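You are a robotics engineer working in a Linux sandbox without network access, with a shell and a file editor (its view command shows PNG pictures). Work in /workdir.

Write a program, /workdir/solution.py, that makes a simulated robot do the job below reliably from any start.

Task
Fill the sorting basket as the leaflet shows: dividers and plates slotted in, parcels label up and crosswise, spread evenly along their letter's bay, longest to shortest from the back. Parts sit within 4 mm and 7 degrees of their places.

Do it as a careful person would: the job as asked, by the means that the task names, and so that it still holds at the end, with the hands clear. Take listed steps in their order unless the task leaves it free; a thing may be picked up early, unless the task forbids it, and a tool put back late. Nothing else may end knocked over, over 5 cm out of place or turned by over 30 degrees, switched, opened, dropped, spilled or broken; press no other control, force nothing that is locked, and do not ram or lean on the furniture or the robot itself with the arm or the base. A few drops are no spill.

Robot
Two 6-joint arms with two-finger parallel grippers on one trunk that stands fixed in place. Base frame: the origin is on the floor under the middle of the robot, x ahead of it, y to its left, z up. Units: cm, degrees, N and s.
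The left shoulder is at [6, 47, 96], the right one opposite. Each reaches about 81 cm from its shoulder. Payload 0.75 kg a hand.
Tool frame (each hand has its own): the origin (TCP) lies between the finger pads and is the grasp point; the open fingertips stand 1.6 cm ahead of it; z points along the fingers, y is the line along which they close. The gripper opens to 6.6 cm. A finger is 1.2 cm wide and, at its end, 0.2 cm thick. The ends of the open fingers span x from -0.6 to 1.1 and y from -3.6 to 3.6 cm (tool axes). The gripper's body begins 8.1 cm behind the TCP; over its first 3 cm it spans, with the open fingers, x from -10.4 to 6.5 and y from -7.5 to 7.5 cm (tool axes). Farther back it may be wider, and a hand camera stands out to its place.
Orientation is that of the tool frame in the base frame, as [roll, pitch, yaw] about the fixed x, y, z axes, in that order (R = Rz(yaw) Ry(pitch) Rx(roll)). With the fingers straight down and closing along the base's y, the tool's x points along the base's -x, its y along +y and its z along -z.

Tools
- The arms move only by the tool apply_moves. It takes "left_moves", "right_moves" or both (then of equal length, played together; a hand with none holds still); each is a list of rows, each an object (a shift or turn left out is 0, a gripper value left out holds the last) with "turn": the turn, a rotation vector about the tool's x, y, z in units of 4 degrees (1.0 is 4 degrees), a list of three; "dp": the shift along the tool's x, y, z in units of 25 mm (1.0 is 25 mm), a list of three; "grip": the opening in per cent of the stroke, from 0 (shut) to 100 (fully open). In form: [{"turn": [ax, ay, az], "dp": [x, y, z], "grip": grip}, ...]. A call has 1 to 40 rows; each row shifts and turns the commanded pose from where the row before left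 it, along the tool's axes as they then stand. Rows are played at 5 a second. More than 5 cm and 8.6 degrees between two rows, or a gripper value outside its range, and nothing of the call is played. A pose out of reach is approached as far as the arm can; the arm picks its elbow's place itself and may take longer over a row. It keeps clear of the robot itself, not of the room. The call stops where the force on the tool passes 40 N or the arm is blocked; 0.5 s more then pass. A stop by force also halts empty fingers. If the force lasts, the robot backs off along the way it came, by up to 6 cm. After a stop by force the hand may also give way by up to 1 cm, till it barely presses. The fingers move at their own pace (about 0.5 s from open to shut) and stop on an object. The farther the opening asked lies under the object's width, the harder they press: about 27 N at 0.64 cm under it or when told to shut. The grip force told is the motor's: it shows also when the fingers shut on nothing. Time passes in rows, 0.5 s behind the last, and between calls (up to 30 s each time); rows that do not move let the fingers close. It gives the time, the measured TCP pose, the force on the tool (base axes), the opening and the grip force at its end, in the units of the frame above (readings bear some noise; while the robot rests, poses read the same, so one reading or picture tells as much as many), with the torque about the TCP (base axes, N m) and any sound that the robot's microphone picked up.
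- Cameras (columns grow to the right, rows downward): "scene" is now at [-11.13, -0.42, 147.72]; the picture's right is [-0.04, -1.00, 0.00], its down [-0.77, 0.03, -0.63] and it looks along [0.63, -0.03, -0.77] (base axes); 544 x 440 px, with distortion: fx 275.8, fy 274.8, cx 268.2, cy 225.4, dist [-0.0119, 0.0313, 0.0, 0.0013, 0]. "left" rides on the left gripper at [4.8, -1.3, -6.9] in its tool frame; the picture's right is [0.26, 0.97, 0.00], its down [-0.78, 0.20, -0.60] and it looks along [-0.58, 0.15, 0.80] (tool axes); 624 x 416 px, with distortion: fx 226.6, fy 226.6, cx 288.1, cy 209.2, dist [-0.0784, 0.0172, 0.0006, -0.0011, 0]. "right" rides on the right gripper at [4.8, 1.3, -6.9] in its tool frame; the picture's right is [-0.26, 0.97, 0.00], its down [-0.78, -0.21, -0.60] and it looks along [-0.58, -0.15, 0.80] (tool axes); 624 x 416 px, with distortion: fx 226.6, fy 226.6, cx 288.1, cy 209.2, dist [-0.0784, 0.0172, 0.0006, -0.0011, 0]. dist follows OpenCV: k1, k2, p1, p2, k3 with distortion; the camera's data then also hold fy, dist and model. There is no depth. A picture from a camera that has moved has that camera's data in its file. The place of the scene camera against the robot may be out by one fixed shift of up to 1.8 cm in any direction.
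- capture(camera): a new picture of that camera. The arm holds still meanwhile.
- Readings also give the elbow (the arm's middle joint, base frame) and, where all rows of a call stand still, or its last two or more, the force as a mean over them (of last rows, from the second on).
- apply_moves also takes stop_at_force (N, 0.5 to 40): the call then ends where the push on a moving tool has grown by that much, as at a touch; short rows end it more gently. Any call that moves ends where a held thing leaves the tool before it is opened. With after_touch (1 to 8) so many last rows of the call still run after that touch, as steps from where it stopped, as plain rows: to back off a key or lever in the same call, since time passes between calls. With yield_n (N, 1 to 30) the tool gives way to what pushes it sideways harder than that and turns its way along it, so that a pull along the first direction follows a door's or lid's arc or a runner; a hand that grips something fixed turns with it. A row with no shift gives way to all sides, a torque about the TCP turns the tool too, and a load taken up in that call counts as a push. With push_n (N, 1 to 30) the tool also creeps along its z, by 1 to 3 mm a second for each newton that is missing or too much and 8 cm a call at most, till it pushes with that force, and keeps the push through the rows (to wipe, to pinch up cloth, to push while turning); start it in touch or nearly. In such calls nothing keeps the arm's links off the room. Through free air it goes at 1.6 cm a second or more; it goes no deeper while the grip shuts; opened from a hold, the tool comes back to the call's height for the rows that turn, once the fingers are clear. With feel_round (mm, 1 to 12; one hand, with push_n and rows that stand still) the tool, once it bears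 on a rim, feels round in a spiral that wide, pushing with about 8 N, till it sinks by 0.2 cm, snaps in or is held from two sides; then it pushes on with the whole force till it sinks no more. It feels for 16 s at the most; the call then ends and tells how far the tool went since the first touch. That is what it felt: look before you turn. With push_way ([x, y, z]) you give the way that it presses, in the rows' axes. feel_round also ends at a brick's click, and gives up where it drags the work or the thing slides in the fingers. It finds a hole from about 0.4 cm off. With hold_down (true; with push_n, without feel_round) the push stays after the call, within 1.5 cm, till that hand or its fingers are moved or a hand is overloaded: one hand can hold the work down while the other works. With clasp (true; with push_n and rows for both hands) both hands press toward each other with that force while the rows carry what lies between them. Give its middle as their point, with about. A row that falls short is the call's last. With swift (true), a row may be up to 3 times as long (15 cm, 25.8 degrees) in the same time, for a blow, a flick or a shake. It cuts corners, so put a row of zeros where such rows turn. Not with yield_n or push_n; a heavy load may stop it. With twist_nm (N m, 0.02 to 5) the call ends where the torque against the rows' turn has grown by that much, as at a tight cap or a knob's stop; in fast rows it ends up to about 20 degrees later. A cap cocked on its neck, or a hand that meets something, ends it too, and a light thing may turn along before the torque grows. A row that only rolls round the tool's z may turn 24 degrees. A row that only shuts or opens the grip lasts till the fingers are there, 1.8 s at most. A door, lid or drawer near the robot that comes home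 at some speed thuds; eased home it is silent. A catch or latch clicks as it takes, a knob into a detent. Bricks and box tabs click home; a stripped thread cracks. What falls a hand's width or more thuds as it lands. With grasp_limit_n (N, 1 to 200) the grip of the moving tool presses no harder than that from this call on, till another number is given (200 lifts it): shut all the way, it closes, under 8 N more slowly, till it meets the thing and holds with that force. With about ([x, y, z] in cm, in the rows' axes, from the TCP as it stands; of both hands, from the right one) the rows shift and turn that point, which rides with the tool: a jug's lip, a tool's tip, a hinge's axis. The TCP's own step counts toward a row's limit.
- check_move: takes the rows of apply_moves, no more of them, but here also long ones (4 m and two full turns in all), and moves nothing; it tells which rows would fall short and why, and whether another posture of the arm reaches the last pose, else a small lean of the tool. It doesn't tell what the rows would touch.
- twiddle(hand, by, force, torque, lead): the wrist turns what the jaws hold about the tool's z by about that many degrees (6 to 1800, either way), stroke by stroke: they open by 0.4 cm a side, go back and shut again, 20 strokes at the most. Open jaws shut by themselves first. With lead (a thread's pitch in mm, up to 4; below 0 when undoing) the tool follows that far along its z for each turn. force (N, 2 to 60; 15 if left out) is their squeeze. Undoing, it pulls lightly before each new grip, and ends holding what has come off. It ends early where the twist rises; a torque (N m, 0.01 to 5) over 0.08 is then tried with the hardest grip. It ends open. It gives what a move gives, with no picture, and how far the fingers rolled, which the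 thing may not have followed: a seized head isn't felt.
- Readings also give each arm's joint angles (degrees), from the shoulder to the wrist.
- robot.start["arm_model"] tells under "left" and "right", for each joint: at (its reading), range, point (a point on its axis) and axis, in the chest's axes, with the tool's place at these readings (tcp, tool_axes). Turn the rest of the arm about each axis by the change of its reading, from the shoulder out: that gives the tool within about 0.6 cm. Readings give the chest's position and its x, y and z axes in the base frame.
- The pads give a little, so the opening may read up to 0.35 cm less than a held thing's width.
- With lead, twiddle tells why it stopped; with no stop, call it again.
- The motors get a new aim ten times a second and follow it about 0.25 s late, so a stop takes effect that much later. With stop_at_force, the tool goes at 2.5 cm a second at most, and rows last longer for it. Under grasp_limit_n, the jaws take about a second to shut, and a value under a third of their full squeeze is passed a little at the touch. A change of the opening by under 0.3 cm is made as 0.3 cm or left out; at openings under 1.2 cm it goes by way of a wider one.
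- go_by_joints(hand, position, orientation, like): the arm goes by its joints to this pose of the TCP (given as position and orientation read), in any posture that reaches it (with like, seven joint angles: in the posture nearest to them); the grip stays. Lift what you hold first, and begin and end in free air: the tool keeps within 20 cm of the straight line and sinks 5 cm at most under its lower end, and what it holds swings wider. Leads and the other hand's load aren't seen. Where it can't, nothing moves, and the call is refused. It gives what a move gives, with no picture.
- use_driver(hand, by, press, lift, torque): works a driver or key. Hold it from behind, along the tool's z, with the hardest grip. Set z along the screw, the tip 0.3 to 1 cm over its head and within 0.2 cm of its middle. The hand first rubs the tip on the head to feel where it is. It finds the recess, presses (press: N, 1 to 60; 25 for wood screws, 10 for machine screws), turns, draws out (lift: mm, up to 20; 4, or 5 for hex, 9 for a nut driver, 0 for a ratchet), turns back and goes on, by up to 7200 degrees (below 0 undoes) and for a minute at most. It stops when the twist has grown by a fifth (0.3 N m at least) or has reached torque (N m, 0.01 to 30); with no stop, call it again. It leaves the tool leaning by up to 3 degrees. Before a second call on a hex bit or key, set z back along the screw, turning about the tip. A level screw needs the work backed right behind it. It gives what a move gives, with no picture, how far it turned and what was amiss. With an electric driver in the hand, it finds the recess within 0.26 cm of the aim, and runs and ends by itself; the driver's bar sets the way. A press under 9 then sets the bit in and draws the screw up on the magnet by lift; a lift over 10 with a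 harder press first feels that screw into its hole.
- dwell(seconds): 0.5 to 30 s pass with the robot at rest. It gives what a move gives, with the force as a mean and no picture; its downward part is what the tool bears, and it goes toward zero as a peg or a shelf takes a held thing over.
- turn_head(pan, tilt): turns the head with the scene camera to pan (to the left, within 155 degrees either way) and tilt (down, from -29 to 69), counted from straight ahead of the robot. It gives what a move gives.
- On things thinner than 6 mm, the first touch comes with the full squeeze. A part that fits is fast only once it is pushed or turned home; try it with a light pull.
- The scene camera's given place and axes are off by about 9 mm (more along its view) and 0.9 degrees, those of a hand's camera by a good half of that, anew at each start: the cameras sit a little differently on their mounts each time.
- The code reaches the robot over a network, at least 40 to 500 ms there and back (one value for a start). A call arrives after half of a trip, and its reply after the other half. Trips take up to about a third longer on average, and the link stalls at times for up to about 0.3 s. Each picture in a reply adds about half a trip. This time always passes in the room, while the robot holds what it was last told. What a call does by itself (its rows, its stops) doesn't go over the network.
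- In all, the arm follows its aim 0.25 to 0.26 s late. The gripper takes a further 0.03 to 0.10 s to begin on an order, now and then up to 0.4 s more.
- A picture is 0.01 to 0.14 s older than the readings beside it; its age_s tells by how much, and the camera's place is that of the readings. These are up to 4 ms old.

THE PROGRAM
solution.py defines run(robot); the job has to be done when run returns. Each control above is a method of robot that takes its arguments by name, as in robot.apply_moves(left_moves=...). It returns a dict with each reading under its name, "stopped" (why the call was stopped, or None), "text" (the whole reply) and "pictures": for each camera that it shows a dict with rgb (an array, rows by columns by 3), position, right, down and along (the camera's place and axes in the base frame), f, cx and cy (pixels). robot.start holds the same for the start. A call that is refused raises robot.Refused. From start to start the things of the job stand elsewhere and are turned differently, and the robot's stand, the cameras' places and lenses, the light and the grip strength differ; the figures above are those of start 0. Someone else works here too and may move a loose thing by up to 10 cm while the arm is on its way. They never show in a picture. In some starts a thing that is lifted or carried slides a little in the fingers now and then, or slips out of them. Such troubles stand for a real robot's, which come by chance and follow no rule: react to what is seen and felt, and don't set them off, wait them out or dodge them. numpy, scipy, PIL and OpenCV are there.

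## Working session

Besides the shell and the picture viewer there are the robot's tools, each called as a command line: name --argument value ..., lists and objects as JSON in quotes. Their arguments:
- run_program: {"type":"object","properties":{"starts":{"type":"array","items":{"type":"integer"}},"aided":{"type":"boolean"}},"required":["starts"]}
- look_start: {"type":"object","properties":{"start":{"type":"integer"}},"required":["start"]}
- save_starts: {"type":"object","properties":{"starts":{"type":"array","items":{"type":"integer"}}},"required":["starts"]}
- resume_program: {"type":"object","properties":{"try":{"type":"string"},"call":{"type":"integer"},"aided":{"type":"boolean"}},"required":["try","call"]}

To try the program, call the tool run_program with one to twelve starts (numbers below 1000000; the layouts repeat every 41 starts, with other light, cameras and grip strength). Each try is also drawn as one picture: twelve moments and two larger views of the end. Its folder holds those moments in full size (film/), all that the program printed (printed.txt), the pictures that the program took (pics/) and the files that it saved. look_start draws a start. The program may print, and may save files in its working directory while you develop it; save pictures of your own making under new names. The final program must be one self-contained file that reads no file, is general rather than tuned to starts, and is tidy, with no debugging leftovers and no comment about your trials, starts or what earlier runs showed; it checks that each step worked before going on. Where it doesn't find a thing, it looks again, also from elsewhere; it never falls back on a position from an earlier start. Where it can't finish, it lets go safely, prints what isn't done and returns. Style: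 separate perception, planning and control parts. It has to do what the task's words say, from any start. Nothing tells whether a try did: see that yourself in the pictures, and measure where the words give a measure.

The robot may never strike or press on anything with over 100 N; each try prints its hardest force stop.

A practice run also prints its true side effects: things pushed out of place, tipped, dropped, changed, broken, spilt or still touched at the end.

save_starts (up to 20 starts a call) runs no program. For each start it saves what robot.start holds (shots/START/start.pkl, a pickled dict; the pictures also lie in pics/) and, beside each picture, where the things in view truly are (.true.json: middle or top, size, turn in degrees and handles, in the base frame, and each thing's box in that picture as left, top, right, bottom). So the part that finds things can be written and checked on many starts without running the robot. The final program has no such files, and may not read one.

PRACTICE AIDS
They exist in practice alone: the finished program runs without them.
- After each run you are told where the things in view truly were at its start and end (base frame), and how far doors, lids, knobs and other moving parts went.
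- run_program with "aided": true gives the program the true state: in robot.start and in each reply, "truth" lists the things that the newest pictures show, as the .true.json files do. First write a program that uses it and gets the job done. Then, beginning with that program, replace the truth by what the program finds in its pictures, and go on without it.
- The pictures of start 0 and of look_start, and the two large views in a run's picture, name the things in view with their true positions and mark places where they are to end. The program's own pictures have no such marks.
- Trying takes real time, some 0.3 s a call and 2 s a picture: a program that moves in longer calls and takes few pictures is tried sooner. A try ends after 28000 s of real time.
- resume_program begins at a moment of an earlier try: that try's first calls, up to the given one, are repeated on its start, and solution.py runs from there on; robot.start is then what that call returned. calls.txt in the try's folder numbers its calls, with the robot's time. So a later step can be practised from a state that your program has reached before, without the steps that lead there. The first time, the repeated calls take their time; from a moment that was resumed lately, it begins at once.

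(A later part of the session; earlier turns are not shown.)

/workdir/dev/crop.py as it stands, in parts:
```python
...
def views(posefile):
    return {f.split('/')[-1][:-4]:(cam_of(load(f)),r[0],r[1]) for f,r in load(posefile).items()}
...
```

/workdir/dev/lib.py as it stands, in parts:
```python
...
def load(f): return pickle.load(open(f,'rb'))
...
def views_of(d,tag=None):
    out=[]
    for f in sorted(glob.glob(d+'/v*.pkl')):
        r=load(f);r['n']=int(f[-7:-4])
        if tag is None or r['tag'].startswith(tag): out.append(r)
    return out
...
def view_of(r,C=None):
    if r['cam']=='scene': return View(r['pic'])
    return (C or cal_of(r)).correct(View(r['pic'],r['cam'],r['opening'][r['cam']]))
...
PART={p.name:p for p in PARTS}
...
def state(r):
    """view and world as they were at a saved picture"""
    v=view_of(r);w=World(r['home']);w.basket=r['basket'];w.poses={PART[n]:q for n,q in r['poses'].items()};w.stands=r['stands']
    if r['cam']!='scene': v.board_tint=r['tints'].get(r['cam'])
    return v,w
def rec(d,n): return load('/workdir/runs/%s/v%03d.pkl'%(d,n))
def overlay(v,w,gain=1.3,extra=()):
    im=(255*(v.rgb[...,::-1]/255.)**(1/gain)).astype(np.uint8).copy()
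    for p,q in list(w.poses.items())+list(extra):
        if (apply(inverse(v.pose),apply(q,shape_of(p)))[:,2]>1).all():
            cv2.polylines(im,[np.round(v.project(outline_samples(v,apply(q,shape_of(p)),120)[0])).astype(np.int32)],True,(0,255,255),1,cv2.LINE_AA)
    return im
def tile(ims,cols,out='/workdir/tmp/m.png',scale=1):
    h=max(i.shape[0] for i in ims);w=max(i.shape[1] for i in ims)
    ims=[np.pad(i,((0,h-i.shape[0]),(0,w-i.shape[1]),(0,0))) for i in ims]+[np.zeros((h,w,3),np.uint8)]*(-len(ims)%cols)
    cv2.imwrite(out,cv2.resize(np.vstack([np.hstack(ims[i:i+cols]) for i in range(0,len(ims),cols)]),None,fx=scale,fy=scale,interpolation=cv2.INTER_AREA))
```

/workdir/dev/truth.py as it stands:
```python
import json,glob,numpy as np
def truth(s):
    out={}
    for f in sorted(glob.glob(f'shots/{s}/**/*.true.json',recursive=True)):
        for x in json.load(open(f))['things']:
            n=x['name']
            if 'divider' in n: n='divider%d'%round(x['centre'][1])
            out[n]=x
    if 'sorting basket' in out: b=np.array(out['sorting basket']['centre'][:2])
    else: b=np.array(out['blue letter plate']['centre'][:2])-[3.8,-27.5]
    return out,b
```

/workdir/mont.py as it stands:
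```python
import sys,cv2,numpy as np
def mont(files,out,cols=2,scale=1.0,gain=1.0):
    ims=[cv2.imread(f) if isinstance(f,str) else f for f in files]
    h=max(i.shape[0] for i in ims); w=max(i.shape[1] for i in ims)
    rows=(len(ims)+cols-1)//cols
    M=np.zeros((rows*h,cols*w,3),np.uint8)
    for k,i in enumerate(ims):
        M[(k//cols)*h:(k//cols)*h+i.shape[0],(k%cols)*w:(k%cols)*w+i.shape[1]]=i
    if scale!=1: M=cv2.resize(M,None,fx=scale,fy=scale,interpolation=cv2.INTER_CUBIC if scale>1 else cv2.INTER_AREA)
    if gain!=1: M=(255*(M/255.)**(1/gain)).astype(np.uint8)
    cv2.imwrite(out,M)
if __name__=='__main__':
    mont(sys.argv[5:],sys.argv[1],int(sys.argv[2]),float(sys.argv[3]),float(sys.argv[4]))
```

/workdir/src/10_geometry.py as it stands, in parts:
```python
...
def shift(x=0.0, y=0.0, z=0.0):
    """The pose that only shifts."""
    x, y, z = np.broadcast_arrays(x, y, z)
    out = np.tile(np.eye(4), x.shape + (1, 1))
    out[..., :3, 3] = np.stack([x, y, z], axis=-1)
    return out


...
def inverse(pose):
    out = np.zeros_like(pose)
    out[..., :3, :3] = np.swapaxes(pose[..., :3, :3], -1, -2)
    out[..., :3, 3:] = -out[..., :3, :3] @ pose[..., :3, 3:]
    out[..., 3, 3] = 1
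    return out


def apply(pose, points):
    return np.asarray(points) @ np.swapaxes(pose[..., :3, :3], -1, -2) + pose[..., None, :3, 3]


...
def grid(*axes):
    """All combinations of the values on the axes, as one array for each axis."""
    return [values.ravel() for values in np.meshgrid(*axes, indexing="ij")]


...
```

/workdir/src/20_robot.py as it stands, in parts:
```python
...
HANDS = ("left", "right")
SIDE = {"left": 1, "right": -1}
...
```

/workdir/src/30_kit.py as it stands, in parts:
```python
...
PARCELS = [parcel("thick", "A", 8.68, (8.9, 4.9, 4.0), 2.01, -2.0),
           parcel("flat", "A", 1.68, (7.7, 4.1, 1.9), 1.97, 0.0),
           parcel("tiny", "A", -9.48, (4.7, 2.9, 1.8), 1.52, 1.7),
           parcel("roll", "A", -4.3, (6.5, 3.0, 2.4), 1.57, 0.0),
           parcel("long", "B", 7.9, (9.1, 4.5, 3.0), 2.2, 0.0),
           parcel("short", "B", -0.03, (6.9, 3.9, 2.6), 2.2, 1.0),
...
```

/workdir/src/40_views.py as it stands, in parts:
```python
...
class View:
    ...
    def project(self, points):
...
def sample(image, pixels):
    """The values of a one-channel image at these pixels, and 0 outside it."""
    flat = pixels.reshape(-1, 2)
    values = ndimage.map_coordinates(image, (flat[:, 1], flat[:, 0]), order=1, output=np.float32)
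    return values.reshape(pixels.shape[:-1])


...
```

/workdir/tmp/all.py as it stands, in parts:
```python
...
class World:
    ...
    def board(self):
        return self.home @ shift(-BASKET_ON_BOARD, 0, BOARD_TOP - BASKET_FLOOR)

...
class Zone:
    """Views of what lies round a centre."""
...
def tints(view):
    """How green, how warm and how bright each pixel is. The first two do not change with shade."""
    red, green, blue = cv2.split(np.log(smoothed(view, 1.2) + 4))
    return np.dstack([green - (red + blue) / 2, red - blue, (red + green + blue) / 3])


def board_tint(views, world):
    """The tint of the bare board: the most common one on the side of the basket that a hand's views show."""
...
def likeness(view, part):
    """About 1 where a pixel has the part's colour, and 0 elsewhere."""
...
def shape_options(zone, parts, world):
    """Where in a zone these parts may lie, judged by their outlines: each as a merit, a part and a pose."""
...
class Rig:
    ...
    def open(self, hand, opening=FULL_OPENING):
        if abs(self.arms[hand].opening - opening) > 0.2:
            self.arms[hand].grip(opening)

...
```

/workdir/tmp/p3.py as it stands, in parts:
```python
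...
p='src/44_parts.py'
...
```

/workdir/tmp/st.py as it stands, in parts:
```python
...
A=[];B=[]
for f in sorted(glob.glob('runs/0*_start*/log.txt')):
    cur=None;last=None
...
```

```bash
cd /workdir && cat src/44_parts.py
```

```text
# ======================================================================================================================
# Perception: finding parts by their labels and by their shapes
# ======================================================================================================================

ON_LEVEL = (0.6, 0.6, 0.03, 0.3, 0.3, 10.0)  # the doubt about a part that rests on a known level
ON_EDGE = {"plate": (0.2, 0.2, 0.03, 0.3, 0.3, 1.0), "divider": (0.2, 0.5, 0.03, 0.3, 0.3, 3.0)}
AT_A_SLANT = (0.6, 0.6, 0.15, 10.0, 10.0, 10.0)
ANYHOW = (0.6, 0.6, 0.6, 10.0, 10.0, 10.0)
LABEL_MATCH = 0.86  # the least score of a label that is recognised
LEAST_MATCH = {"parcel": (0.4, 0.4), "plate": (0.5, 0.4), "divider": (0.4, 0.25)}  # an outline's score and share seen


@dataclass(eq=False)
class Zone:
    """Views of what lies round a centre."""
    views: list
    centre: np.ndarray
    radius: float

    def has(self, pose, margin=0.0):
        return np.linalg.norm(pose[:2, 3] - self.centre[:2]) < self.radius + margin


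def sheet(half, cell):
    """The points of a level picture that is centred on the origin."""
    x, y = np.meshgrid(*[np.arange(-round(size / cell), round(size / cell) + 1) * cell for size in half])
    return np.dstack([x, y, np.zeros_like(x)])


def scan(picture, cell, template, yaws, noise, most):
    """Where a turned template best correlates with a level picture, as scores with poses in the picture's frame."""
    middle, found = (np.array(picture.shape[::-1]) - 1) / 2, []
    kernel = (template - template.mean()) / template.std() / template.size
    for yaw in yaws:
        turned = cv2.warpAffine(picture, cv2.getRotationMatrix2D(tuple(middle), float(yaw), 1), picture.shape[::-1])
        spread = cv2.blur(turned ** 2, template.shape[::-1]) - cv2.blur(turned, template.shape[::-1]) ** 2
        scores = cv2.filter2D(turned, -1, kernel) / np.sqrt(spread.clip(0) + noise ** 2)
        peaks = np.argwhere((scores == cv2.dilate(scores, np.ones((7, 7)))) & (scores > 0.25))
        peaks = peaks[(abs(peaks[:, ::-1] - middle) <= middle - np.array(template.shape[::-1]) // 2).all(axis=1)]
        for peak in peaks[np.argsort(-scores[tuple(peaks.T)])[:most]]:
            found.append((scores[tuple(peak)], yaw, (peak[::-1] - middle) * cell))
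    best = []
    for score, yaw, place in sorted(found, key=lambda item: -item[0]):
        pose = turn("z", yaw) @ shift(*place)
        if all(np.linalg.norm((pose - kept)[:3, 3]) > 2.0 for _, kept in best):
            best.append((score, pose))
            if len(best) == most:
                break
    return best


@functools.cache
def label_pattern(parcel, blur, cell):
    """Points on the top of a parcel in and round its label, and how bright they look through a blur."""
    half, fine = label_half(parcel), 0.02
    on_paper = apply(turn("z", -parcel.label_skew), sheet(half + 1.5, fine))
    canvas = (abs(on_paper[..., :2]) <= half).all(axis=-1).astype(np.float32)
    middle, scale = (np.array(canvas.shape[::-1]) - 1) / 2, parcel.letter_height / fine
    strokes = [np.round(np.array(stroke) * scale + middle).astype(np.int32) for stroke in LETTERS[parcel.letter]]
    cv2.polylines(canvas, strokes, False, 0, round(0.11 * scale))
    points = sheet(half + [0.55, 0.2], cell)
    values = sample(cv2.GaussianBlur(canvas, (0, 0), blur / fine), points[..., :2] / fine + middle)
    return points + [0, 0, parcel.size[2] / 2], values


def paleness(view, sigma):
    """Brightness in which paper stands out from all that is coloured."""
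    return cv2.GaussianBlur(np.sqrt(view.rgb.min(axis=-1).astype(np.float32)), (0, 0), sigma)


def pixel_size(view, pose):
    return np.linalg.norm(pose[:3, 3] - view.pose[:3, 3]) / view.focal[0]


def spot_labels(view, parcel, pose, radius, yaws, most=1):
    """Scores and poses of the parcel, shifted and turned in the plane of its label, at which its label seems to be."""
    cell = 0.18
    _, values = label_pattern(parcel, 0.16, cell)
    pixels = view.project(apply(pose, sheet([radius + 3.6] * 2, cell) + [0, 0, parcel.size[2] / 2]))
    picture = sample(paleness(view, round(max(0.12 / pixel_size(view, pose), 0.5), 1)), pixels)
    return [(score, pose @ at) for score, at in scan(picture, cell, values, yaws, 0.3, most)]


def detail(pictures, seen, sigma=5.0):
    """What is left of a stack of pictures without shade and gloss, at the pixels that are seen."""
    def nearby(values):
        return ndimage.gaussian_filter(values * seen, (0, sigma, sigma), mode="constant", truncate=2.5)

    share = nearby(np.ones_like(pictures[:1])) + 1e-6
    fine = pictures - nearby(pictures) / share
    energy = nearby(fine ** 2) / share
    fine = (fine / np.sqrt(energy + 0.3 * energy[:, seen].mean(axis=1)[:, None, None] + 1e-6))[:, seen]
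    return (fine - fine.mean(axis=1, keepdims=True)) / (fine.std(axis=1, keepdims=True) + 1e-6)


def fit_label(view, parcel, pose, doubt, frame=np.eye(4)):
    """Moves a parcel until its label matches the view."""
    size, fit = pixel_size(view, pose), Fit(pose, 0.0, 0.0)

    def misfit(poses, blur):
        points, values = label_pattern(parcel, round(float(np.hypot(blur, size)), 2), 0.1)
        pixels = view.project(apply(poses[:, None], points))
        seen = sample(view.free, pixels[0]) > 0.99
        fit.score, fit.seen = 0.0, seen.mean()
        if fit.seen < 0.4:
            return np.zeros((len(poses), 0)), np.zeros(0)
        found, values = detail(sample(paleness(view, round(blur / size, 1)), pixels), seen), detail(values[None], seen)
        fit.score = np.mean(found[0] * values[0])
        return (found - values) / 0.6, np.full(seen.sum(), 0.1)

    fit.pose = refine(misfit, pose, doubt, frame, (0.2, 0.2, 0.14, 0.14, 0.1, 0.1, 0.1))[0]
    return fit


@functools.lru_cache(maxsize=11)
def tints(view):
    """How green, how warm and how bright each pixel is. The first two do not change with shade."""
    red, green, blue = cv2.split(np.log(smoothed(view, 1.2) + 4))
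    return np.dstack([green - (red + blue) / 2, red - blue, (red + green + blue) / 3])


def board_tint(views, world):
    """The tint of the bare board: the most common one on the side of the basket that a hand's views show."""
    x, y = grid(np.arange(-16, 17), SIDE[views[0].hand] * np.arange(24, 43))
    values = []
    for view in views:
        pixels = view.project(apply(world.board, np.column_stack([x, y, np.zeros(len(x))])))
        columns, rows = np.round(pixels[sample(view.free, pixels) > 0.99]).astype(int).T
        values.append(tints(view)[rows, columns])
    values = np.vstack(values)
    hues = values[:, :2] / [0.015, 0.04]
    tint = values[np.argmax(cKDTree(hues).query_ball_point(hues, 1.0, return_length=True))]
    for _ in range(3):
        tint = np.median(values[(abs(values - tint) < [0.025, 0.06, 1.0]).all(axis=1)], axis=0)
    return tint


def leaflet_side(view, board):
    """How far to the left of the board's middle the leaflet begins to hide the wood of the table, less a margin."""
    x, y, z = grid((35.0,), np.arange(-6, 30, 0.5), (TABLE_TOP - BOARD_TOP,))
    warm = sample(tints(view)[..., 1], view.project(apply(board, np.column_stack([x, y, z]))))
    return max(y[np.argmax(abs(warm - np.median(warm[y < 4])) > 0.2)] - 1.0, LEAFLET_SIDE)


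def ramp(values, zero, one):
    return np.clip((values - zero) / (one - zero), 0, 1)


def likeness(view, part):
    """About 1 where a pixel has the part's colour, and 0 elsewhere."""
    green, warm, bright = cv2.split(tints(view) - view.board_tint)
    if part.kind == "plate":
        mirrors_basket = ramp(bright, 0.0, -0.5)  # which makes a shaded green face look brown
        colour = {"A": ramp(warm, -0.13, -0.37),
                  "B": ramp(green - 0.4 * warm.clip(0) * (1 - mirrors_basket), 0.04, 0.17) * ramp(warm, 1.3, 1.0),
                  "C": ramp(warm, 0.6, 0.95) * ramp(green, 0.0, 0.15)}[part.letter]
        return cv2.morphologyEx(colour, cv2.MORPH_CLOSE, np.ones((7, 7)))
    grey = ramp(warm, 0.36, 0.2) * ramp(warm, -0.35, -0.2) * ramp(green, -0.22, -0.12)
    not_board = ramp(green - 0.15 * warm.clip(0) + 0.02 * bright.clip(-0.8, 0), -0.006, -0.034)
    return grey * (np.maximum(not_board, ramp(bright, 0.3, 0.55)) if part.kind == "divider" else not_board)


def spot_shapes(zone, part, lie, world, most):
    """Poses in a zone at which something of the part's colour has its footprint, for one way in which it may lie."""
    cell, extent, middle = 0.3, abs(lie[:3, :3]) @ part.size, shift(*zone.centre[:2])
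    places = apply(middle, sheet([zone.radius + extent[:2].max() / 2 + 1] * 2, cell))
    places[..., 2] = world.ground(places)
    heights = (0.5 * extent[2], 0.82 * extent[2]) if is_upright(part, lie) else (0.35 * extent[2], extent[2] - 0.1)
    levels = places + np.multiply.outer(heights, [[[0, 0, 1]]])
    filled, looks = 0.0, 0.05
    for view in zone.views:
        pixels, rays = view.project(levels), levels[1] - view.pose[:3, 3]
        backed = world.on_table(levels[1] - heights[1] * rays / rays[..., 2:].clip(max=-1.0))
        weight = backed * sample(view.free, pixels).min(axis=0) * (25 / np.linalg.norm(rays, axis=-1)) ** 4
        filled, looks = filled + weight * sample(likeness(view, part), pixels).min(axis=0), looks + weight
    footprint = (abs(sheet(extent[:2] / 2 + 1.2, cell)[..., :2]) < extent[:2] / 2 + 0.05).all(axis=-1)
    picture, template = (cv2.GaussianBlur(np.float32(each), (0, 0), 1.0)
                         for each in (filled / looks * world.on_table(places), footprint))
    spots = scan(picture, cell, template, np.arange(0, 180, min(12, 60 / extent[0])), 0.06, most)
    poses = [middle @ pose for score, pose in spots if score > 0.45]
    return [shift(z=world.ground(pose[:3, 3]) + extent[2] / 2) @ pose @ lie for pose in poses]


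def voters(views, part):
    """A function that tells how much points look like the part in each view: from -1 to 1, and 0 if they are hidden."""
    maps = [view.free * (2 * likeness(view, part) - 1) for view in views]
    return lambda points: np.array([sample(each, view.project(points)) for each, view in zip(maps, views)])


def best_divider(votes, divider, poses, spread):
    """Varies poses in ever smaller steps until the outline of one best parts a divider's colour from all else."""
    x, z = np.hstack([grid(np.linspace(-0.9, 0.9, 11), (-1, 1)), grid((-1, 1), np.linspace(-0.8, 0.8, 5))])
    outline = np.column_stack([x * np.interp(z, (-1, 1), (DIVIDER_FOOT, 1)), 0 * x, z]) * divider.size / 2
    outward, random = np.trunc(np.column_stack([x, 0 * x, z])), np.random.default_rng(0)
    for reach in (2.0, 1.6, 1.2, 0.9, 0.7, 0.5, 0.4):
        steps = reach * random.normal(size=(len(poses), 1 + 6000 // len(poses), 6)) * spread
        *offsets, tilt, slope, yaw = np.moveaxis(steps, -1, 0)
        poses = poses[:, None] @ shift(*offsets) @ turn("x", tilt) @ turn("y", slope) @ turn("z", yaw)
        poses = poses.reshape(-1, 4, 4)
        inside, outside = (votes(apply(poses, outline + side * reach * outward)) for side in (-1, 1))
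        poses = poses[np.argsort((outside - inside - inside.clip(max=0)).sum(axis=(0, 2)))[:60]]
    return poses[0]


def spot_fallen_divider(zone, divider):
    """Poses at which a divider best fits the views of a zone, from several slants and either way up."""
    votes, span = voters(zone.views, divider), np.arange(-zone.radius, zone.radius + 0.1, 2.0)
    x, y, yaw = grid(span + zone.centre[0], span + zone.centre[1], range(0, 180, 10))
    for tilt, height in ((0, 3.9), (45, 3.0), (-45, 3.0), (90, 2.0)):
        poses = flat_pose(x, y, BOARD_TOP + height, yaw) @ turn("x", tilt)
        yield from best_divider(votes, divider, poses, (1, 0.7, 0.7, 7, 2, 3)) @ FLIPS[::2]


def spot_fallen_plate(zone, plate, most):
    """Poses, at any height and slant, at which a plate best covers what has its colour in the views of a zone."""
    votes, span = voters(zone.views, plate), np.arange(-zone.radius, zone.radius, 0.4)
    points = np.column_stack(grid(span, span, np.arange(0, 14, 0.4))) + [*zone.centre[:2], TABLE_TOP]
    points = points[votes(points).sum(axis=0) > 1.5]
    if len(points) < 30:
        return []
    densest = points[np.argmax(cKDTree(points).query_ball_point(points, 2.5, return_length=True))]
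    middle = points[np.linalg.norm(points - densest, axis=1) < 4.0].mean(axis=0)
    *offsets, yaw, tilt, spin = grid(*[(-0.6, 0, 0.6)] * 3, range(0, 360, 20), range(0, 91, 15), range(0, 180, 15))
    poses = shift(*middle) @ shift(*offsets) @ turn("z", yaw) @ turn("x", tilt) @ turn("y", spin)
    face = np.column_stack(grid(np.linspace(-0.42, 0.42, 4), (0,), np.linspace(-0.43, 0.43, 5))) * plate.size
    areas = np.array([abs(poses[:, :3, 1] @ unit(middle - view.pose[:3, 3])) + 0.1 for view in zone.views])
    return poses[np.argsort(-(votes(apply(poses, face)).mean(axis=-1) * areas).sum(axis=0))[:most]]


def letter_up(views, pose):
    """Turns the pose of a plate so that its letter is in the upper half and its front is the face nearer to hand."""
    half, lead = np.column_stack(grid(np.linspace(-1.2, 1.2, 13), (0,), np.linspace(0.9, 2.1, 7))), 0.0
    for view in views:
        pixels = view.project(apply(pose @ FLIPS[::2], half))
        upper, lower = sample(tints(view)[..., 2], pixels).std(axis=1)
        lead += (upper - lower) * sample(view.free, pixels).min() * abs(pose[:3, 1] @ unit((pose - view.pose)[:3, 3]))
    pose = pose if lead > 0 or pose[2, 2] > 0.9 else pose @ FLIPS[2]
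    return pose if pose[:3, 1] @ (1, 0, -1) > 0 else pose @ FLIPS[1]


def fit_shape(views, part, pose, relief, doubt=ON_LEVEL):
    """Moves a part at rest until its outline matches the views in which most of it shows."""
    foot = pose[2, 3] - abs(pose[2, :3]) @ part.size / 2
    slotted = is_upright(part, pose) and doubt != ANYHOW
    level = foot + (2.1 if slotted else 6.0 if part.kind == "plate" else 0.7)  # a fallen plate may lie on other things
    outline = apply(pose, box_edges(-part.size / 2, part.size / 2, 1.0))
    shows = [sample(view.free, view.project(outline)).mean() / pixel_size(view, pose) for view in views]
    views = [views[k].down_to(level, relief) for k in np.argsort(shows)[::-1][:3] if shows[k] >= 0.5 * max(shows)]
    evidences = [likeness(view, part) for view in views]
    if part.kind == "divider":  # its outline tells nothing where it merges with its neighbour or with the wall
        views = [view.without(cv2.erode(each, np.ones((11, 11))) > 0.5) for view, each in zip(views, evidences)]
    return fit_outline(views, evidences, shape_of(part), pose, doubt, reaches=(0.9, 0.6, 0.45, 0.45, 0.45),
                       count=120 if part.kind == "divider" else 60, lowest=level if slotted else 0.0)


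def fit_level_label(view, parcel, pose, doubt=ON_LEVEL, loose=AT_A_SLANT, frame=np.eye(4)):
    """Fits a label within the doubt, unless the looser doubt lets it tilt and so explains it clearly better."""
    level = fit_label(view, parcel, pose, doubt, frame)
    if not 0.35 < level.score < 0.93:
        return level
    tilted = fit_label(view, parcel, level.pose, loose, frame)
    return tilted if tilted.score > level.score + 0.035 else level


def find_labelled(zone, parcels, world):
    """The poses of those parcels whose labels show in a zone. Level ones are picked out first."""
    spots, found = [], {}
    for parcel, view in itertools.product(parcels, zone.views):
        level = shift(*zone.centre[:2], BOARD_TOP + parcel.size[2] / 2)
        for score, pose in spot_labels(view, parcel, level, zone.radius, range(0, 360, 15), most=3):
            ray = pose[:3, 3] - view.pose[:3, 3]
            pose = shift(*(ray / ray[2] * (world.ground(pose[:3, 3]) - BOARD_TOP))) @ pose
            if score > 0.68 and world.on_table(pose[:3, 3]) and world.is_free(pose[:3, 3], without=parcels):
                spots += [(parcel, view, each) for each in pose @ FLIPS[:2]]

    def is_open(parcel, view, pose):
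        label, *taken = [view.project(apply(at, [(0, 0, each.size[2] / 2)]))[0]
                         for each, at in [(parcel, pose), *found.items()]]
        return parcel not in found and all(np.hypot(*(label - each)) * pixel_size(view, pose) > 2.0 for each in taken)

    for doubt, least in ((ON_LEVEL, LABEL_MATCH + 0.03), (AT_A_SLANT, LABEL_MATCH)):
        fits = [(parcel, view, fit_label(view, parcel, pose, doubt)) for parcel, view, pose in spots
                if is_open(parcel, view, pose)]
        options = [(fit.score - 0.1 * (1 - fit.seen) - 0.3 * pixel_size(view, fit.pose), parcel, view, fit.pose)
                   for parcel, view, fit in fits if fit.score > least and fit.seen > 0.6]
        for _, parcel, view, pose in sorted(options, key=lambda option: -option[0]):
            if is_open(parcel, view, pose):
                found[parcel] = pose
    return found


def is_filled(views, divider, pose):
    """Whether the upper half of a divider has its colour wherever it shows, so that it is more than an outline."""
    x, z = grid(np.linspace(-0.42, 0.42, 15), (0.0, 0.2, 0.38))
    points = apply(pose, np.column_stack([x, 0 * x, z]) * divider.size)
    seen = [(view, view.project(points)[sample(view.free, view.project(points)) > 0.99]) for view in views]
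    values = np.concatenate([sample(likeness(view, divider), pixels) for view, pixels in seen])
    return values.sum() > 0.9 * len(values)


def shape_guesses(zone, bare, part, world):
    """Poses near which the part may lie in a zone, each with its doubt and with how unusual that way to lie is."""
    lies = {"parcel": [turn("x", 180), turn("x", 90), turn("y", 90)], "plate": [np.eye(4), turn("x", 90)],
            "divider": [np.eye(4)]}[part.kind]
    for rank, lie in enumerate(lies):
        for pose in spot_shapes(bare, part, lie, world, most=5 if part.kind == "divider" else 3):
            yield pose, ON_LEVEL, 0.1 * min(rank, 1)
    if part.kind == "plate" and part in world.last_seen:
        for pose in spot_fallen_plate(zone, part, most=4):
            yield pose, ANYHOW, 0.12
    if part.kind == "divider" and part in world.last_seen:
        for pose in spot_fallen_divider(bare, part):
            yield pose, ANYHOW, 0.12 - 0.06 * pose[2, 2]


def shape_options(zone, parts, world):
    """Where in a zone these parts may lie, judged by their outlines: each as a merit, a part and a pose."""
    relief, options = Relief(world), []
    bare = Zone([view.down_to(BASKET_FLOOR + 0.6, relief) for view in zone.views], zone.centre, zone.radius)
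    for part in parts:
        for pose, doubt, oddness in shape_guesses(zone, bare, part, world):
            fit = fit_shape(zone.views, part, pose, relief, doubt)
            score, seen = LEAST_MATCH[part.kind]
            matches = fit.score > score and fit.seen > seen
            solid = part.kind != "divider" or is_filled(bare.views, part, fit.pose)
            beneath = PLATES + PARCELS if part.kind == "divider" and doubt == ANYHOW else ()
            if matches and solid and world.is_free(fit.pose[:3, 3], without=beneath):
                options.append((fit.score + 0.2 * fit.seen - oddness, part, fit.pose))
    return options


def find_parts(zones, parts, world):
    """Enters those of the parts that show in the zones in the world: by their labels, then by their outlines."""
    for zone in zones:
        nearby = [parcel for parcel in PARCELS if (zone.has(world.poses[parcel], 5.0) if parcel in world.poses
                                                   else parcel in parts)]
        world.poses.update(find_labelled(zone, nearby, world))
    for kind in (PLATES, DIVIDERS, PARCELS):
        options = {}
        while missing := [part for part in kind if part in parts and part not in world.poses]:
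            options.update({zone: shape_options(zone, missing, world) for zone in zones if zone not in options})
            ranked = [(*option, zone) for zone in zones for option in options[zone] if option[1] in missing]
            if not ranked:
                break
            _, part, pose, zone = max(ranked, key=lambda option: option[0])
            if part.kind != "parcel":
                pose = letter_up(zone.views, pose) if part.letter else turned_like(pose, world.target(part))
            world.settle(part, pose)
            del options[zone]


def refit_resting(view, part, world):
    """The pose of a part that lies about where it is expected, or None if the view does not show it there."""
    pose = world.poses[part]
    if part.kind != "parcel" or pose[2, 2] < 0.7:
        doubt = ON_EDGE[part.kind] if is_upright(part, pose) else ON_LEVEL
        fit = fit_shape([view], part, pose, Relief(world, without=part), doubt)
        return fit.pose if fit.score > 0.4 and fit.score * fit.seen > 0.065 else None
    view = view.down_to(pose[2, 3] + part.size[2] / 2, Relief(world, without=part))
    for start in [pose] + [spot for _, spot in spot_labels(view, part, pose, 1.5, range(-20, 21, 10))]:
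        fit = fit_level_label(view, part, start)
        if fit.score > LABEL_MATCH and fit.seen > 0.55:
            return fit.pose
    return None


def refit_held_divider(view, divider, pose):
    """The pose of a divider that the other hand holds, or None. It may lie anyhow in the plane between the fingers."""
    rough = best_divider(voters([view], divider), divider, pose[None], (1.2, 0, 0.6, 0, 5, 0))
    fits = [fit_outline([view], [likeness(view, divider)], shape_of(divider), start, (0.6, 0.03, 0.6, 0.3, 3.0, 0.3),
                        (0.9, 0.9, 0.6, 0.45, 0.45), start, count=120) for start in rough @ FLIPS[::2]]
    best = max(fits, key=lambda fit: fit.score + 0.02 * fit.pose[:3, 2] @ pose[:3, 2])
    return best.pose if best.score > 0.5 and best.seen > 0.5 else None


def refit_held_plate(view, plate, pose, tool, opening, lowest):
    """The pose of a plate that the other hand holds, or None. It may have sunk, or swung about the fingers' line."""
    pad = tool @ shift(*PAD)
    wobble = 3.0 if opening > 1 else 1.0  # a plate that is held by its edges may also stand askew
    evidence, shape = likeness(view, plate), apply(inverse(pad) @ pose, shape_of(plate))
    sunk, swing = grid((0.0, 0.5, 1.0), (0, 12, -12))
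    fits = [fit_outline([view], [evidence], shape, start, (0.2, 0.2, 0.2, wobble, 6.0, wobble),
                        (0.7, 0.5, 0.4, 0.3, 0.3, 0.3), tool, count=80, lowest=lowest)
            for start in shift(z=-sunk) @ pad @ turn("y", swing)]
    best = max(fits, key=lambda fit: fit.score - np.dot((0.15, 0.005), difference(fit.pose, pad)))
    return best.pose @ inverse(pad) @ pose if best.score > 0.58 and best.seen > 0.28 else None


def refit_held_parcel(view, part, pose, tool):
    """The pose of a held parcel that may have slid in the fingers, or None if the view does not tell."""
    doubt, loose = (0.5, 0.25, 0.5, 0.3, 0.3, 1.0), (0.5, 0.25, 0.5, 1.0, 10.0, 1.0)
    if np.allclose(view.tool, tool):
        view = view.unmasked()
    facing, best = [each for each in pose @ FLIPS if faces(each, view)], Fit(None, LABEL_MATCH, 1.0)
    for sunk in (None, 0.0, 0.8, 1.6):
        starts = facing if sunk is None else [
            spot for each in facing
            for _, spot in spot_labels(view, part, each @ shift(z=-sunk), 1.5, range(-20, 21, 10))]
        for fit in (fit_level_label(view, part, start, doubt, loose, tool) for start in starts):
            fit.score += 0.005 * fit.pose[:3, 0] @ pose[:3, 0]
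            if fit.seen > 0.55 and fit.score > best.score:
                best = fit
        if best.score > LABEL_MATCH + 0.04:
            break
    return best.pose


def faces(pose, view):
    """Whether the top of a part is turned toward a camera."""
    return pose[:3, 2] @ unit((view.pose - pose)[:3, 3]) > 0.35
```

```bash
cd /workdir && cat > tmp/s84.py <<'E'
from lib import *
R=views_of('runs/047_start84','survey');last=rec('047_start84',27)
w=state(last)[1]
ims=[]
for r in R:
    if r['cam']!='scene':
        im=overlay(view_of(r),w);cv2.putText(im,str(r['n']),(5,25),0,.8,(0,0,255),2);ims.append(im)
tile(ims[2:],3,scale=.85)
print({p.name:q[:3,3] for p,q in w.poses.items()})
E
PYTHONPATH=dev:$PYTHONPATH python3 tmp/s84.py; cat tmp/fin.py
```

```text
{'wide parcel': array([ 31.08, -21.84,  77.1 ]), 'thick parcel': array([47.5, 45.3, 77.8]), 'stubby parcel': array([57.85, 44.17, 77.2 ]), 'tiny parcel': array([56.25, 36.06, 76.7 ]), 'short parcel': array([48.86, 32.93, 77.1 ]), 'slim parcel': array([39.18, 42.89, 76.8 ]), 'roll parcel': array([33.05, 32.92, 77.  ]), 'plate C': array([ 54.13, -21.36,  78.55]), 'plate A': array([ 49.65, -21.36,  78.55]), 'plate B': array([ 58.72, -21.34,  78.55]), 'flat parcel': array([67.99, 57.98, 75.95]), 'long parcel': array([31.14, 43.7 , 77.3 ]), 'square parcel': array([39.94, 33.66, 77.4 ]), 'left divider': array([ 44.59, -29.73,  79.71]), 'right divider': array([ 44.57, -35.08,  79.7 ])}
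"""true errors of the parts against the true basket and against its home, from the last saved truths of runs"""
import glob,pickle,sys,numpy as np
np.set_printoptions(precision=2,suppress=True,linewidth=200)
P={'thick':(8.68,11.17),'flat':(1.68,11.17),'roll':(-4.3,11.17),'tiny':(-9.48,11.17),'long':(7.9,0),'short':(-.03,0),'slim':(-7.9,0),'wide':(7.98,-11.17),'square':(-.12,-11.17),'stubby':(-8.03,-11.17),'blue':(15.1,11.17),'green':(15.1,0),'yellow':(15.1,-11.17)}
for d in sorted(sum([glob.glob('runs/%s*_start*'%a) for a in sys.argv[1:]],[])):
    fs=sorted(glob.glob(d+'/v*.pkl'));T=pickle.load(open(fs[-1],'rb'))['truth']
    home=next(t for f in fs for t in pickle.load(open(f,'rb'))['truth'] if t['name']=='sorting basket')['centre'][:2]
    rows=[(t['name'].split()[0],np.array(t['centre'][:2]),t['yaw']) for t in T if t['name'].split()[0] in P or 'divider' in t['name']]
    pl=lambda n,c:np.array(P.get(n,(0,5.57*np.sign(c[1]-home[1]))))
    fix=[(pl(n,c),c) for n,c,y in rows if n in('blue','green','yellow')]
    b=next((t for f in fs[::-1][:8] for t in pickle.load(open(f,'rb'))['truth'] if t['name']=='sorting basket'),None)
    a=np.arctan2(fix[-1][1][0]-fix[0][1][0],abs(fix[-1][1][1]-fix[0][1][1])) if len(fix)==3 else 0
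    o=np.array(b['centre'][:2]) if b else np.array(home)
    R=np.array([[np.cos(a),-np.sin(a)],[np.sin(a),np.cos(a)]])
    rel=sorted([(round(np.linalg.norm(c-o-R@pl(n,c)),2),n,y) for n,c,y in rows])[::-1];ab=sorted([(round(np.linalg.norm(c-home-pl(n,c)),2),n) for n,c,y in rows])[::-1]
    print(d[5:],len(rows),'basket',o-home if b else None,b and b['yaw'],'%.1f'%np.degrees(a),'rel',[(float(x),n,y) for x,n,y in rel[:2]],'abs',[(float(x),n) for x,n in ab[:2]])
```

View /workdir/tmp/m.png

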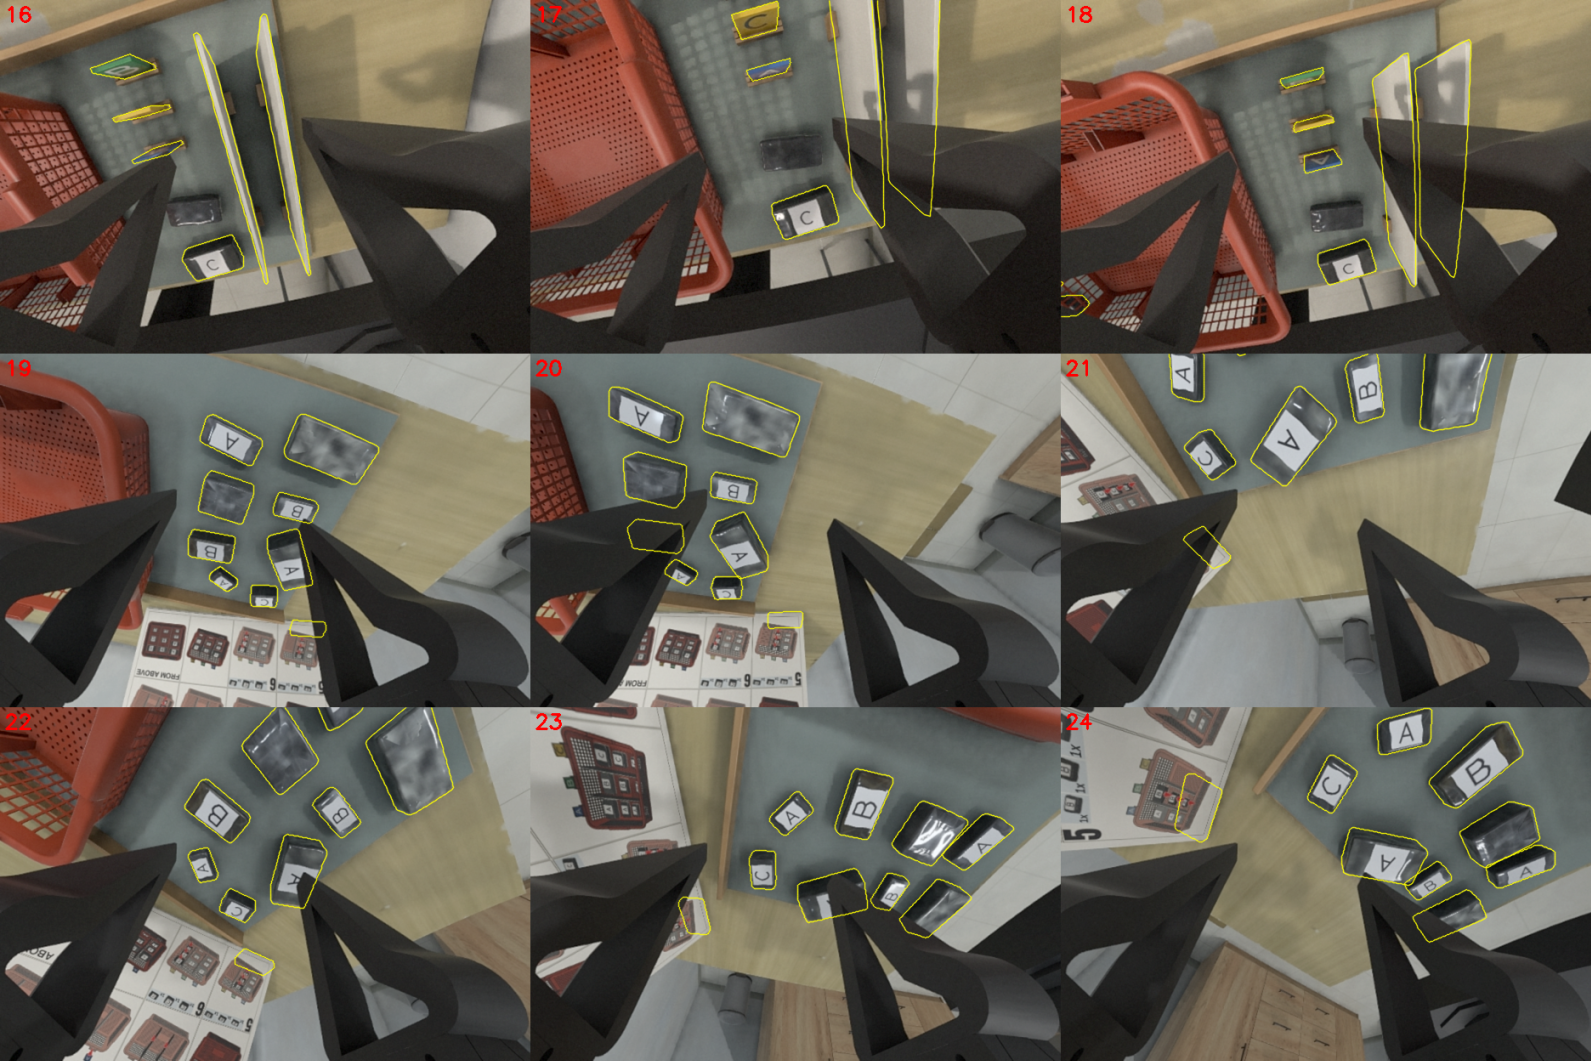

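```bash
cd /workdir && cat > tmp/s84.py <<'E'
from lib import *
R=views_of('runs/047_start84','survey');last=rec('047_start84',27)
w=state(last)[1];w.stands=[]
zones=[]
for h in HANDS:
    V=[view_of(r) for r in R if r['cam']==h]
    for v in V: v.board_tint=last['tints'][h]
    zones.append(Zone(V,(w.board@shift(0,34*SIDE[h]))[:3,3],26.))
for n in ('flat parcel','long parcel','square parcel'): w.poses.pop(PART[n])
for z in zones:
    for m,p,q in sorted(shape_options(z,[PART[n] for n in ('flat parcel','long parcel','square parcel')],w),key=lambda o:-o[0]): print('%.2f'%m,p.name,q[:3,3],(inverse(w.board)@q)[:2,3],'%.0f'%np.degrees(np.arccos(np.clip(q[2,2],-1,1))))
    print()
p=PART['flat parcel']
tile([np.uint8(255*np.dstack([likeness(v,p)]*3)) for v in zones[1].views]+[zones[1].views[3].rgb[...,::-1]],3,scale=.8)
print(last['tints'])
E
PYTHONPATH=dev:$PYTHONPATH python3 tmp/s84.py; sed -n 1,14p src/30_kit.py; python3 tmp/fin.py 047; ls tmp/*.py | tr '\n' ' '
```

```text
0.89 flat parcel [67.99 57.98 75.95] [23.35 51.81] 180
0.82 long parcel [31.14 43.7  77.3 ] [-13.5   37.53] 180
0.81 square parcel [39.94 33.66 77.4 ] [-4.71 27.49] 180
0.73 flat parcel [66.96 57.56 77.05] [22.33 51.39] 90

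0.79 flat parcel [ 40.11 -21.75  76.76] [ -4.55 -27.91] 180

{'right': array([0.07, 0.03, 4.39], dtype=float32), 'left': array([ 0.06, -0.1 ,  4.34], dtype=float32)}
# ======================================================================================================================
# Model of the kit
#
# The basket frame lies on the middle of the basket's floor, with x to its back and y to its left. The frame of a part
# lies in its middle: x along its length, y across it, z up, so that a parcel's letter stands upright toward +y.
# ======================================================================================================================

TABLE_TOP, BOARD_TOP, BASKET_FLOOR = 75.0, 75.8, 76.2
BOARD_HALF, LIP_HALF, BASKET_ON_BOARD = np.array([19.0, 44.0]), np.array([0.4, 44.0, 1.5]), 1.2
LEAFLET_FOOT, LEAFLET_SIDE, LEAFLET_SLOPE, LEAFLET_TOP = 23.0, 8.0, 1.8, 103.0  # from the middle of the board
TABLE_FRONT, TABLE_SIDE, RIGHT_WALL = -20.5, 58.0, -68.5  # from the middle of the board
FLOOR_HALF, RIM_HALF, RIM_TOP = np.array([12.3, 16.3]), np.array([15.7, 19.6]), 10.7
RIM_PINCH, RIM_WIDTH = (-14.9, 9.7), 1.4  # x and z at which the front rim is held, and its width
SLOT_Y, RIB_TOP = 5.57, 5.75
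047_start84 15 basket [0.  0.1] -90.0 0.3 rel [(39.96, 'flat', -98.0), (0.3, 'basket', -90.0)] abs [(39.86, 'flat'), (0.3, 'basket')]
047_start87 15 basket [-0.1 -0.1] -90.0 0.3 rel [(0.21, 'stubby', -91.0), (0.18, 'basket', -90.0)] abs [(0.34, 'roll'), (0.31, 'basket')]
047_start88 15 basket [-0.2  0. ] -90.0 0.0 rel [(0.26, 'square', -90.0), (0.15, 'flat', -90.0)] abs [(0.31, 'flat'), (0.3, 'basket')]
047_start89 15 basket [ 0.  -0.1] -90.0 0.0 rel [(0.21, 'basket', -90.0), (0.2, 'slim', -90.0)] abs [(0.21, 'thick'), (0.21, 'basket')]
047_start90 15 basket [-0.1  0. ] -90.0 0.5 rel [(0.25, 'basket', -90.0), (0.24, 'square', -89.0)] abs [(0.34, 'roll'), (0.31, 'basket')]
047_start93 15 basket [0.3 0. ] -90.0 0.3 rel [(0.35, 'basket', -90.0), (0.28, 'basket', -90.0)] abs [(0.34, 'roll'), (0.33, 'wide')]
tmp/a.py tmp/a1.py tmp/a2.py tmp/a3.py tmp/a4.py tmp/a5.py tmp/a6.py tmp/a7.py tmp/a8.py tmp/all.py tmp/b.py tmp/b2.py tmp/b3.py tmp/c.py tmp/c2.py tmp/cl1.py tmp/cl2.py tmp/cl3.py tmp/cl4.py tmp/cl5.py tmp/cl6.py tmp/d.py tmp/de.py tmp/de2.py tmp/de3.py tmp/dg.py tmp/dr.py tmp/dr2.py tmp/dx.py tmp/e.py tmp/e1.py tmp/ed1.py tmp/f.py tmp/fd.py tmp/fd2.py tmp/fd3.py tmp/fd4.py tmp/fd5.py tmp/fd6.py tmp/fd7.py tmp/fd8.py tmp/fd9.py tmp/fin.py tmp/fr.py tmp/fv.py tmp/fv2.py tmp/fv3.py tmp/fv4.py tmp/g.py tmp/g1.py tmp/g2.py tmp/h.py tmp/h1.py tmp/h2.py tmp/h3.py tmp/h4.py tmp/h5.py tmp/h6.py tmp/h7.py tmp/hd.py tmp/i.py tmp/j.py tmp/k.py tmp/l.py tmp/lab.py tmp/lab2.py tmp/lab3.py tmp/lab4.py tmp/lf.py tmp/lf2.py tmp/lf3.py tmp/lip.py tmp/m.py tmp/mem.py tmp/n.py tmp/p1.py tmp/p2.py tmp/p3.py tmp/p4.py tmp/p5.py tmp/pb.py tmp/ps.py tmp/pt.py tmp/q.py tmp/s1.py tmp/s2.py tmp/s31.py tmp/s84.py tmp/sc.py tmp/sc2.py tmp/sc3.py tmp/setup.py tmp/sl.py tmp/st.py tmp/sv.py tmp/sv2.py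 tmp/sv3.py tmp/sv4.py tmp/sv5.py tmp/sv6.py tmp/sv7.py tmp/sv8.py tmp/sv9.py tmp/tr.py tmp/unused.py tmp/v.py tmp/w2.py tmp/wt.py 
```

View /workdir/tmp/m.png

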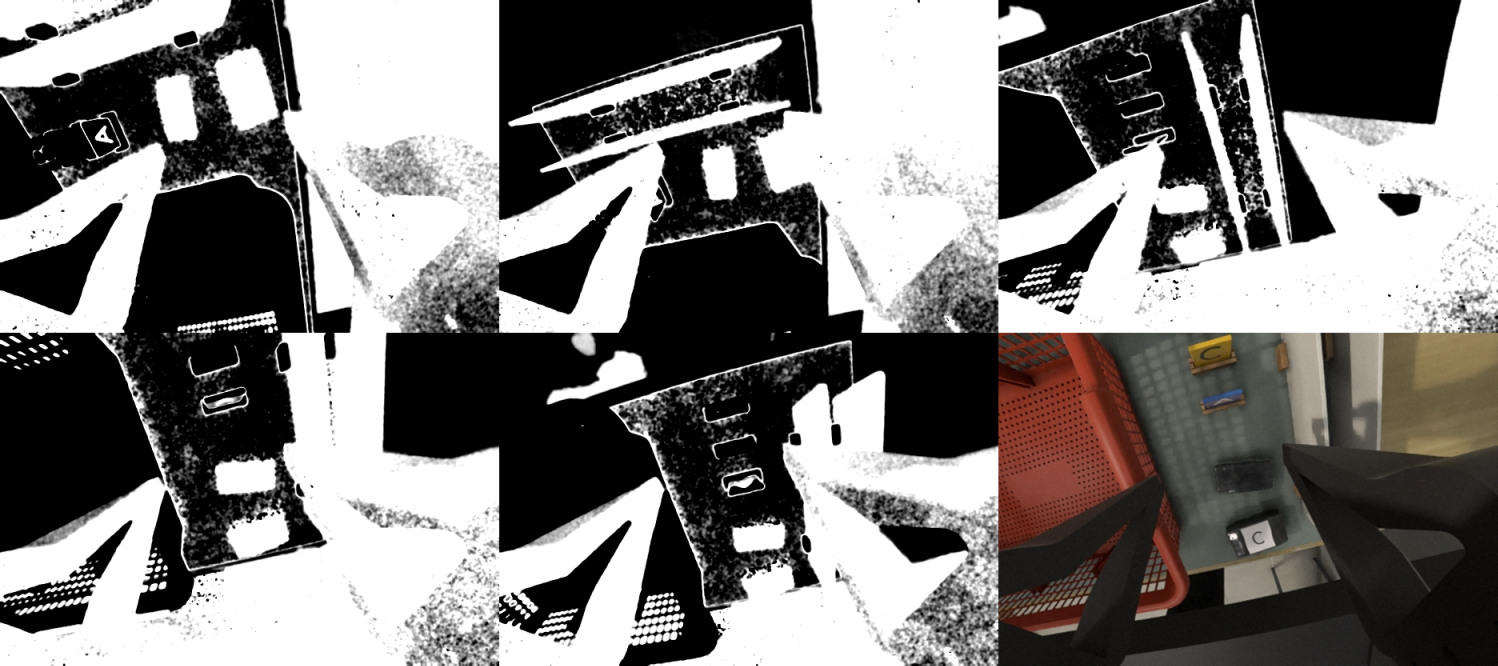

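```bash
cd /workdir && cat > tmp/sv10.py <<'E'
from lib import *
import multiprocessing as mp
def one(d):
    try:
        A=[]
        for f in sorted(glob.glob(d+'/v*.pkl'))[:45]: A.append(load(f))
        R=[r for r in A if r['tag']=='survey'];k=max(i for i,r in enumerate(A) if r['tag']=='survey');last=A[k+1]
        w=state(last)[1];w.stands=[];zones=[]
        for h in HANDS:
            V=[view_of(r) for r in R if r['cam']==h];t=board_tint(V,w)
            for v in V: v.board_tint=t
            zones.append(Zone(V,(w.board@shift(0,34*SIDE[h]))[:3,3],26.))
        T={t['name']:t for r in A[:k+1] for t in r['truth']}
        G=w.home[:2,3]-T['sorting basket']['centre'][:2] if 'sorting basket' in T else 0
        down=[p for p in PARCELS if p not in w.poses or w.poses[p][2,2]<.7]
        for p in down: w.poses.pop(p,None)
        out=[]
        for z in zones:
            for m,p,q in shape_options(z,down,w):
                dist={e.name:np.linalg.norm(q[:2,3]-G-T[e.name]['centre'][:2]) for e in down if e.name in T}
                near=min(dist,key=dist.get);kind='TRUE' if dist.get(p.name,9)<1 else 'other' if dist[near]<3 else 'FALSE'
                pts=apply(q,np.column_stack(grid(*[(-.3,0,.3)]*3))*p.size);b=[]
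                for v in z.views:
                    px=v.project(pts);b+=list((sample(tints(v)[...,2],px)-v.board_tint[2])[sample(v.free,px)>.99])
                out.append((d[5:],kind,p.name,round(m,2),(inverse(w.board)@q)[:2,3].round(1).tolist(),round(np.degrees(np.arccos(np.clip(q[2,2],-1,1)))),np.percentile(b,[25,50,75]).round(2).tolist()))
        return out
    except Exception as e: return [(d,'ERR',repr(e))]
if __name__=='__main__':
    cv2.setNumThreads(1);D={}
    for d in sorted(glob.glob('runs/0*_start*')):
        if d[5:8]>='023' and glob.glob(d+'/v030.pkl'): D[d.split('start')[1]]=d
    print(len(D),flush=True);O=[]
    with mp.Pool(2) as P:
        for o in P.imap_unordered(one,list(D.values())): O+=o;pickle.dump(O,open('tmp/sv10.pkl','wb'))
    print('done')
E
export OMP_NUM_THREADS=1 OPENBLAS_NUM_THREADS=1; time PYTHONPATH=dev:$PYTHONPATH timeout 560 python3 tmp/sv10.py; python3 - <<'E'
import pickle,numpy as np
O=pickle.load(open('/workdir/tmp/sv10.pkl','rb'))
print(len({o[0] for o in O}))
for o in O:
    if o[1] in('FALSE','ERR'): print(o)
T=[o for o in O if o[1]=='TRUE' and o[5]>170];print(len(T),np.percentile([o[3] for o in T],[0,2,10,50]),np.percentile([o[6] for o in T],[0,50,90,98,100],axis=0))
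print(sorted([o for o in O if o[1]=='other' or (o[1]=='TRUE' and o[5]<170)],key=lambda o:-o[3])[:8])
E
```

```text
73
done
73
('028_start45', 'FALSE', 'flat parcel', np.float64(0.58), [21.7, 51.4], 90, [0.63, 0.78, 0.83])
('030_start113', 'FALSE', 'flat parcel', np.float64(0.57), [-12.5, 40.9], 90, [-0.1, -0.02, 0.05])
('030_start72', 'FALSE', 'flat parcel', np.float64(0.57), [-12.7, 40.9], 90, [-0.22, -0.1, 0.08])
('032_start66', 'FALSE', 'flat parcel', np.float64(0.61), [21.8, 43.1], 90, [0.04, 0.5, 0.66])
('037_start73', 'FALSE', 'flat parcel', np.float64(0.5), [-13.5, 41.0], 90, [-0.02, 0.06, 0.17])
('037_start78', 'FALSE', 'flat parcel', np.float64(0.48), [22.0, 51.9], 90, [0.19, 0.58, 0.66])
('037_start78', 'FALSE', 'flat parcel', np.float64(0.5), [22.2, 48.2], 90, [0.54, 0.6, 0.64])
('047_start84', 'FALSE', 'flat parcel', np.float64(0.89), [23.4, 51.8], 180, [0.56, 0.66, 0.73])
('047_start84', 'FALSE', 'flat parcel', np.float64(0.73), [22.3, 51.4], 90, [0.61, 0.67, 0.73])
219 [0.65 0.68 0.73 0.82] [[-0.8    -0.69   -0.53  ]
 [-0.31   -0.18   -0.06  ]
 [-0.03    0.12    0.292 ]
 [ 0.02    0.17    0.3464]
 [ 0.06    0.23    0.44  ]]
[('045_start21', 'other', 'square parcel', np.float64(0.67), [-13.5, 36.2], 180, [-0.08, 0.13, 0.34]), ('043_start12', 'other', 'square parcel', np.float64(0.66), [-13.5, 36.2], 180, [-0.05, 0.17, 0.37]), ('030_start72', 'other', 'stubby parcel', np.float64(0.65), [-14.3, 35.6], 180, [-0.1, 0.07, 0.2]), ('040_start50', 'other', 'square parcel', np.float64(0.64), [-13.1, 39.0], 180, [-0.18, 0.12, 0.31]), ('045_start21', 'other', 'square parcel', np.float64(0.63), [-13.5, 39.0], 180, [0.04, 0.14, 0.25]), ('030_start120', 'other', 'square parcel', np.float64(0.63), [-13.2, 38.9], 180, [-0.08, 0.16, 0.29]), ('043_start20', 'other', 'square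 parcel', np.float64(0.62), [-13.2, 38.9], 180, [-0.05, 0.17, 0.28]), ('043_start12', 'other', 'long parcel', np.float64(0.61), [-4.7, 28.9], 180, [-0.43, -0.23, -0.04])]
real	4m47.946s
user	8m40.981s
sys	0m42.964s
```

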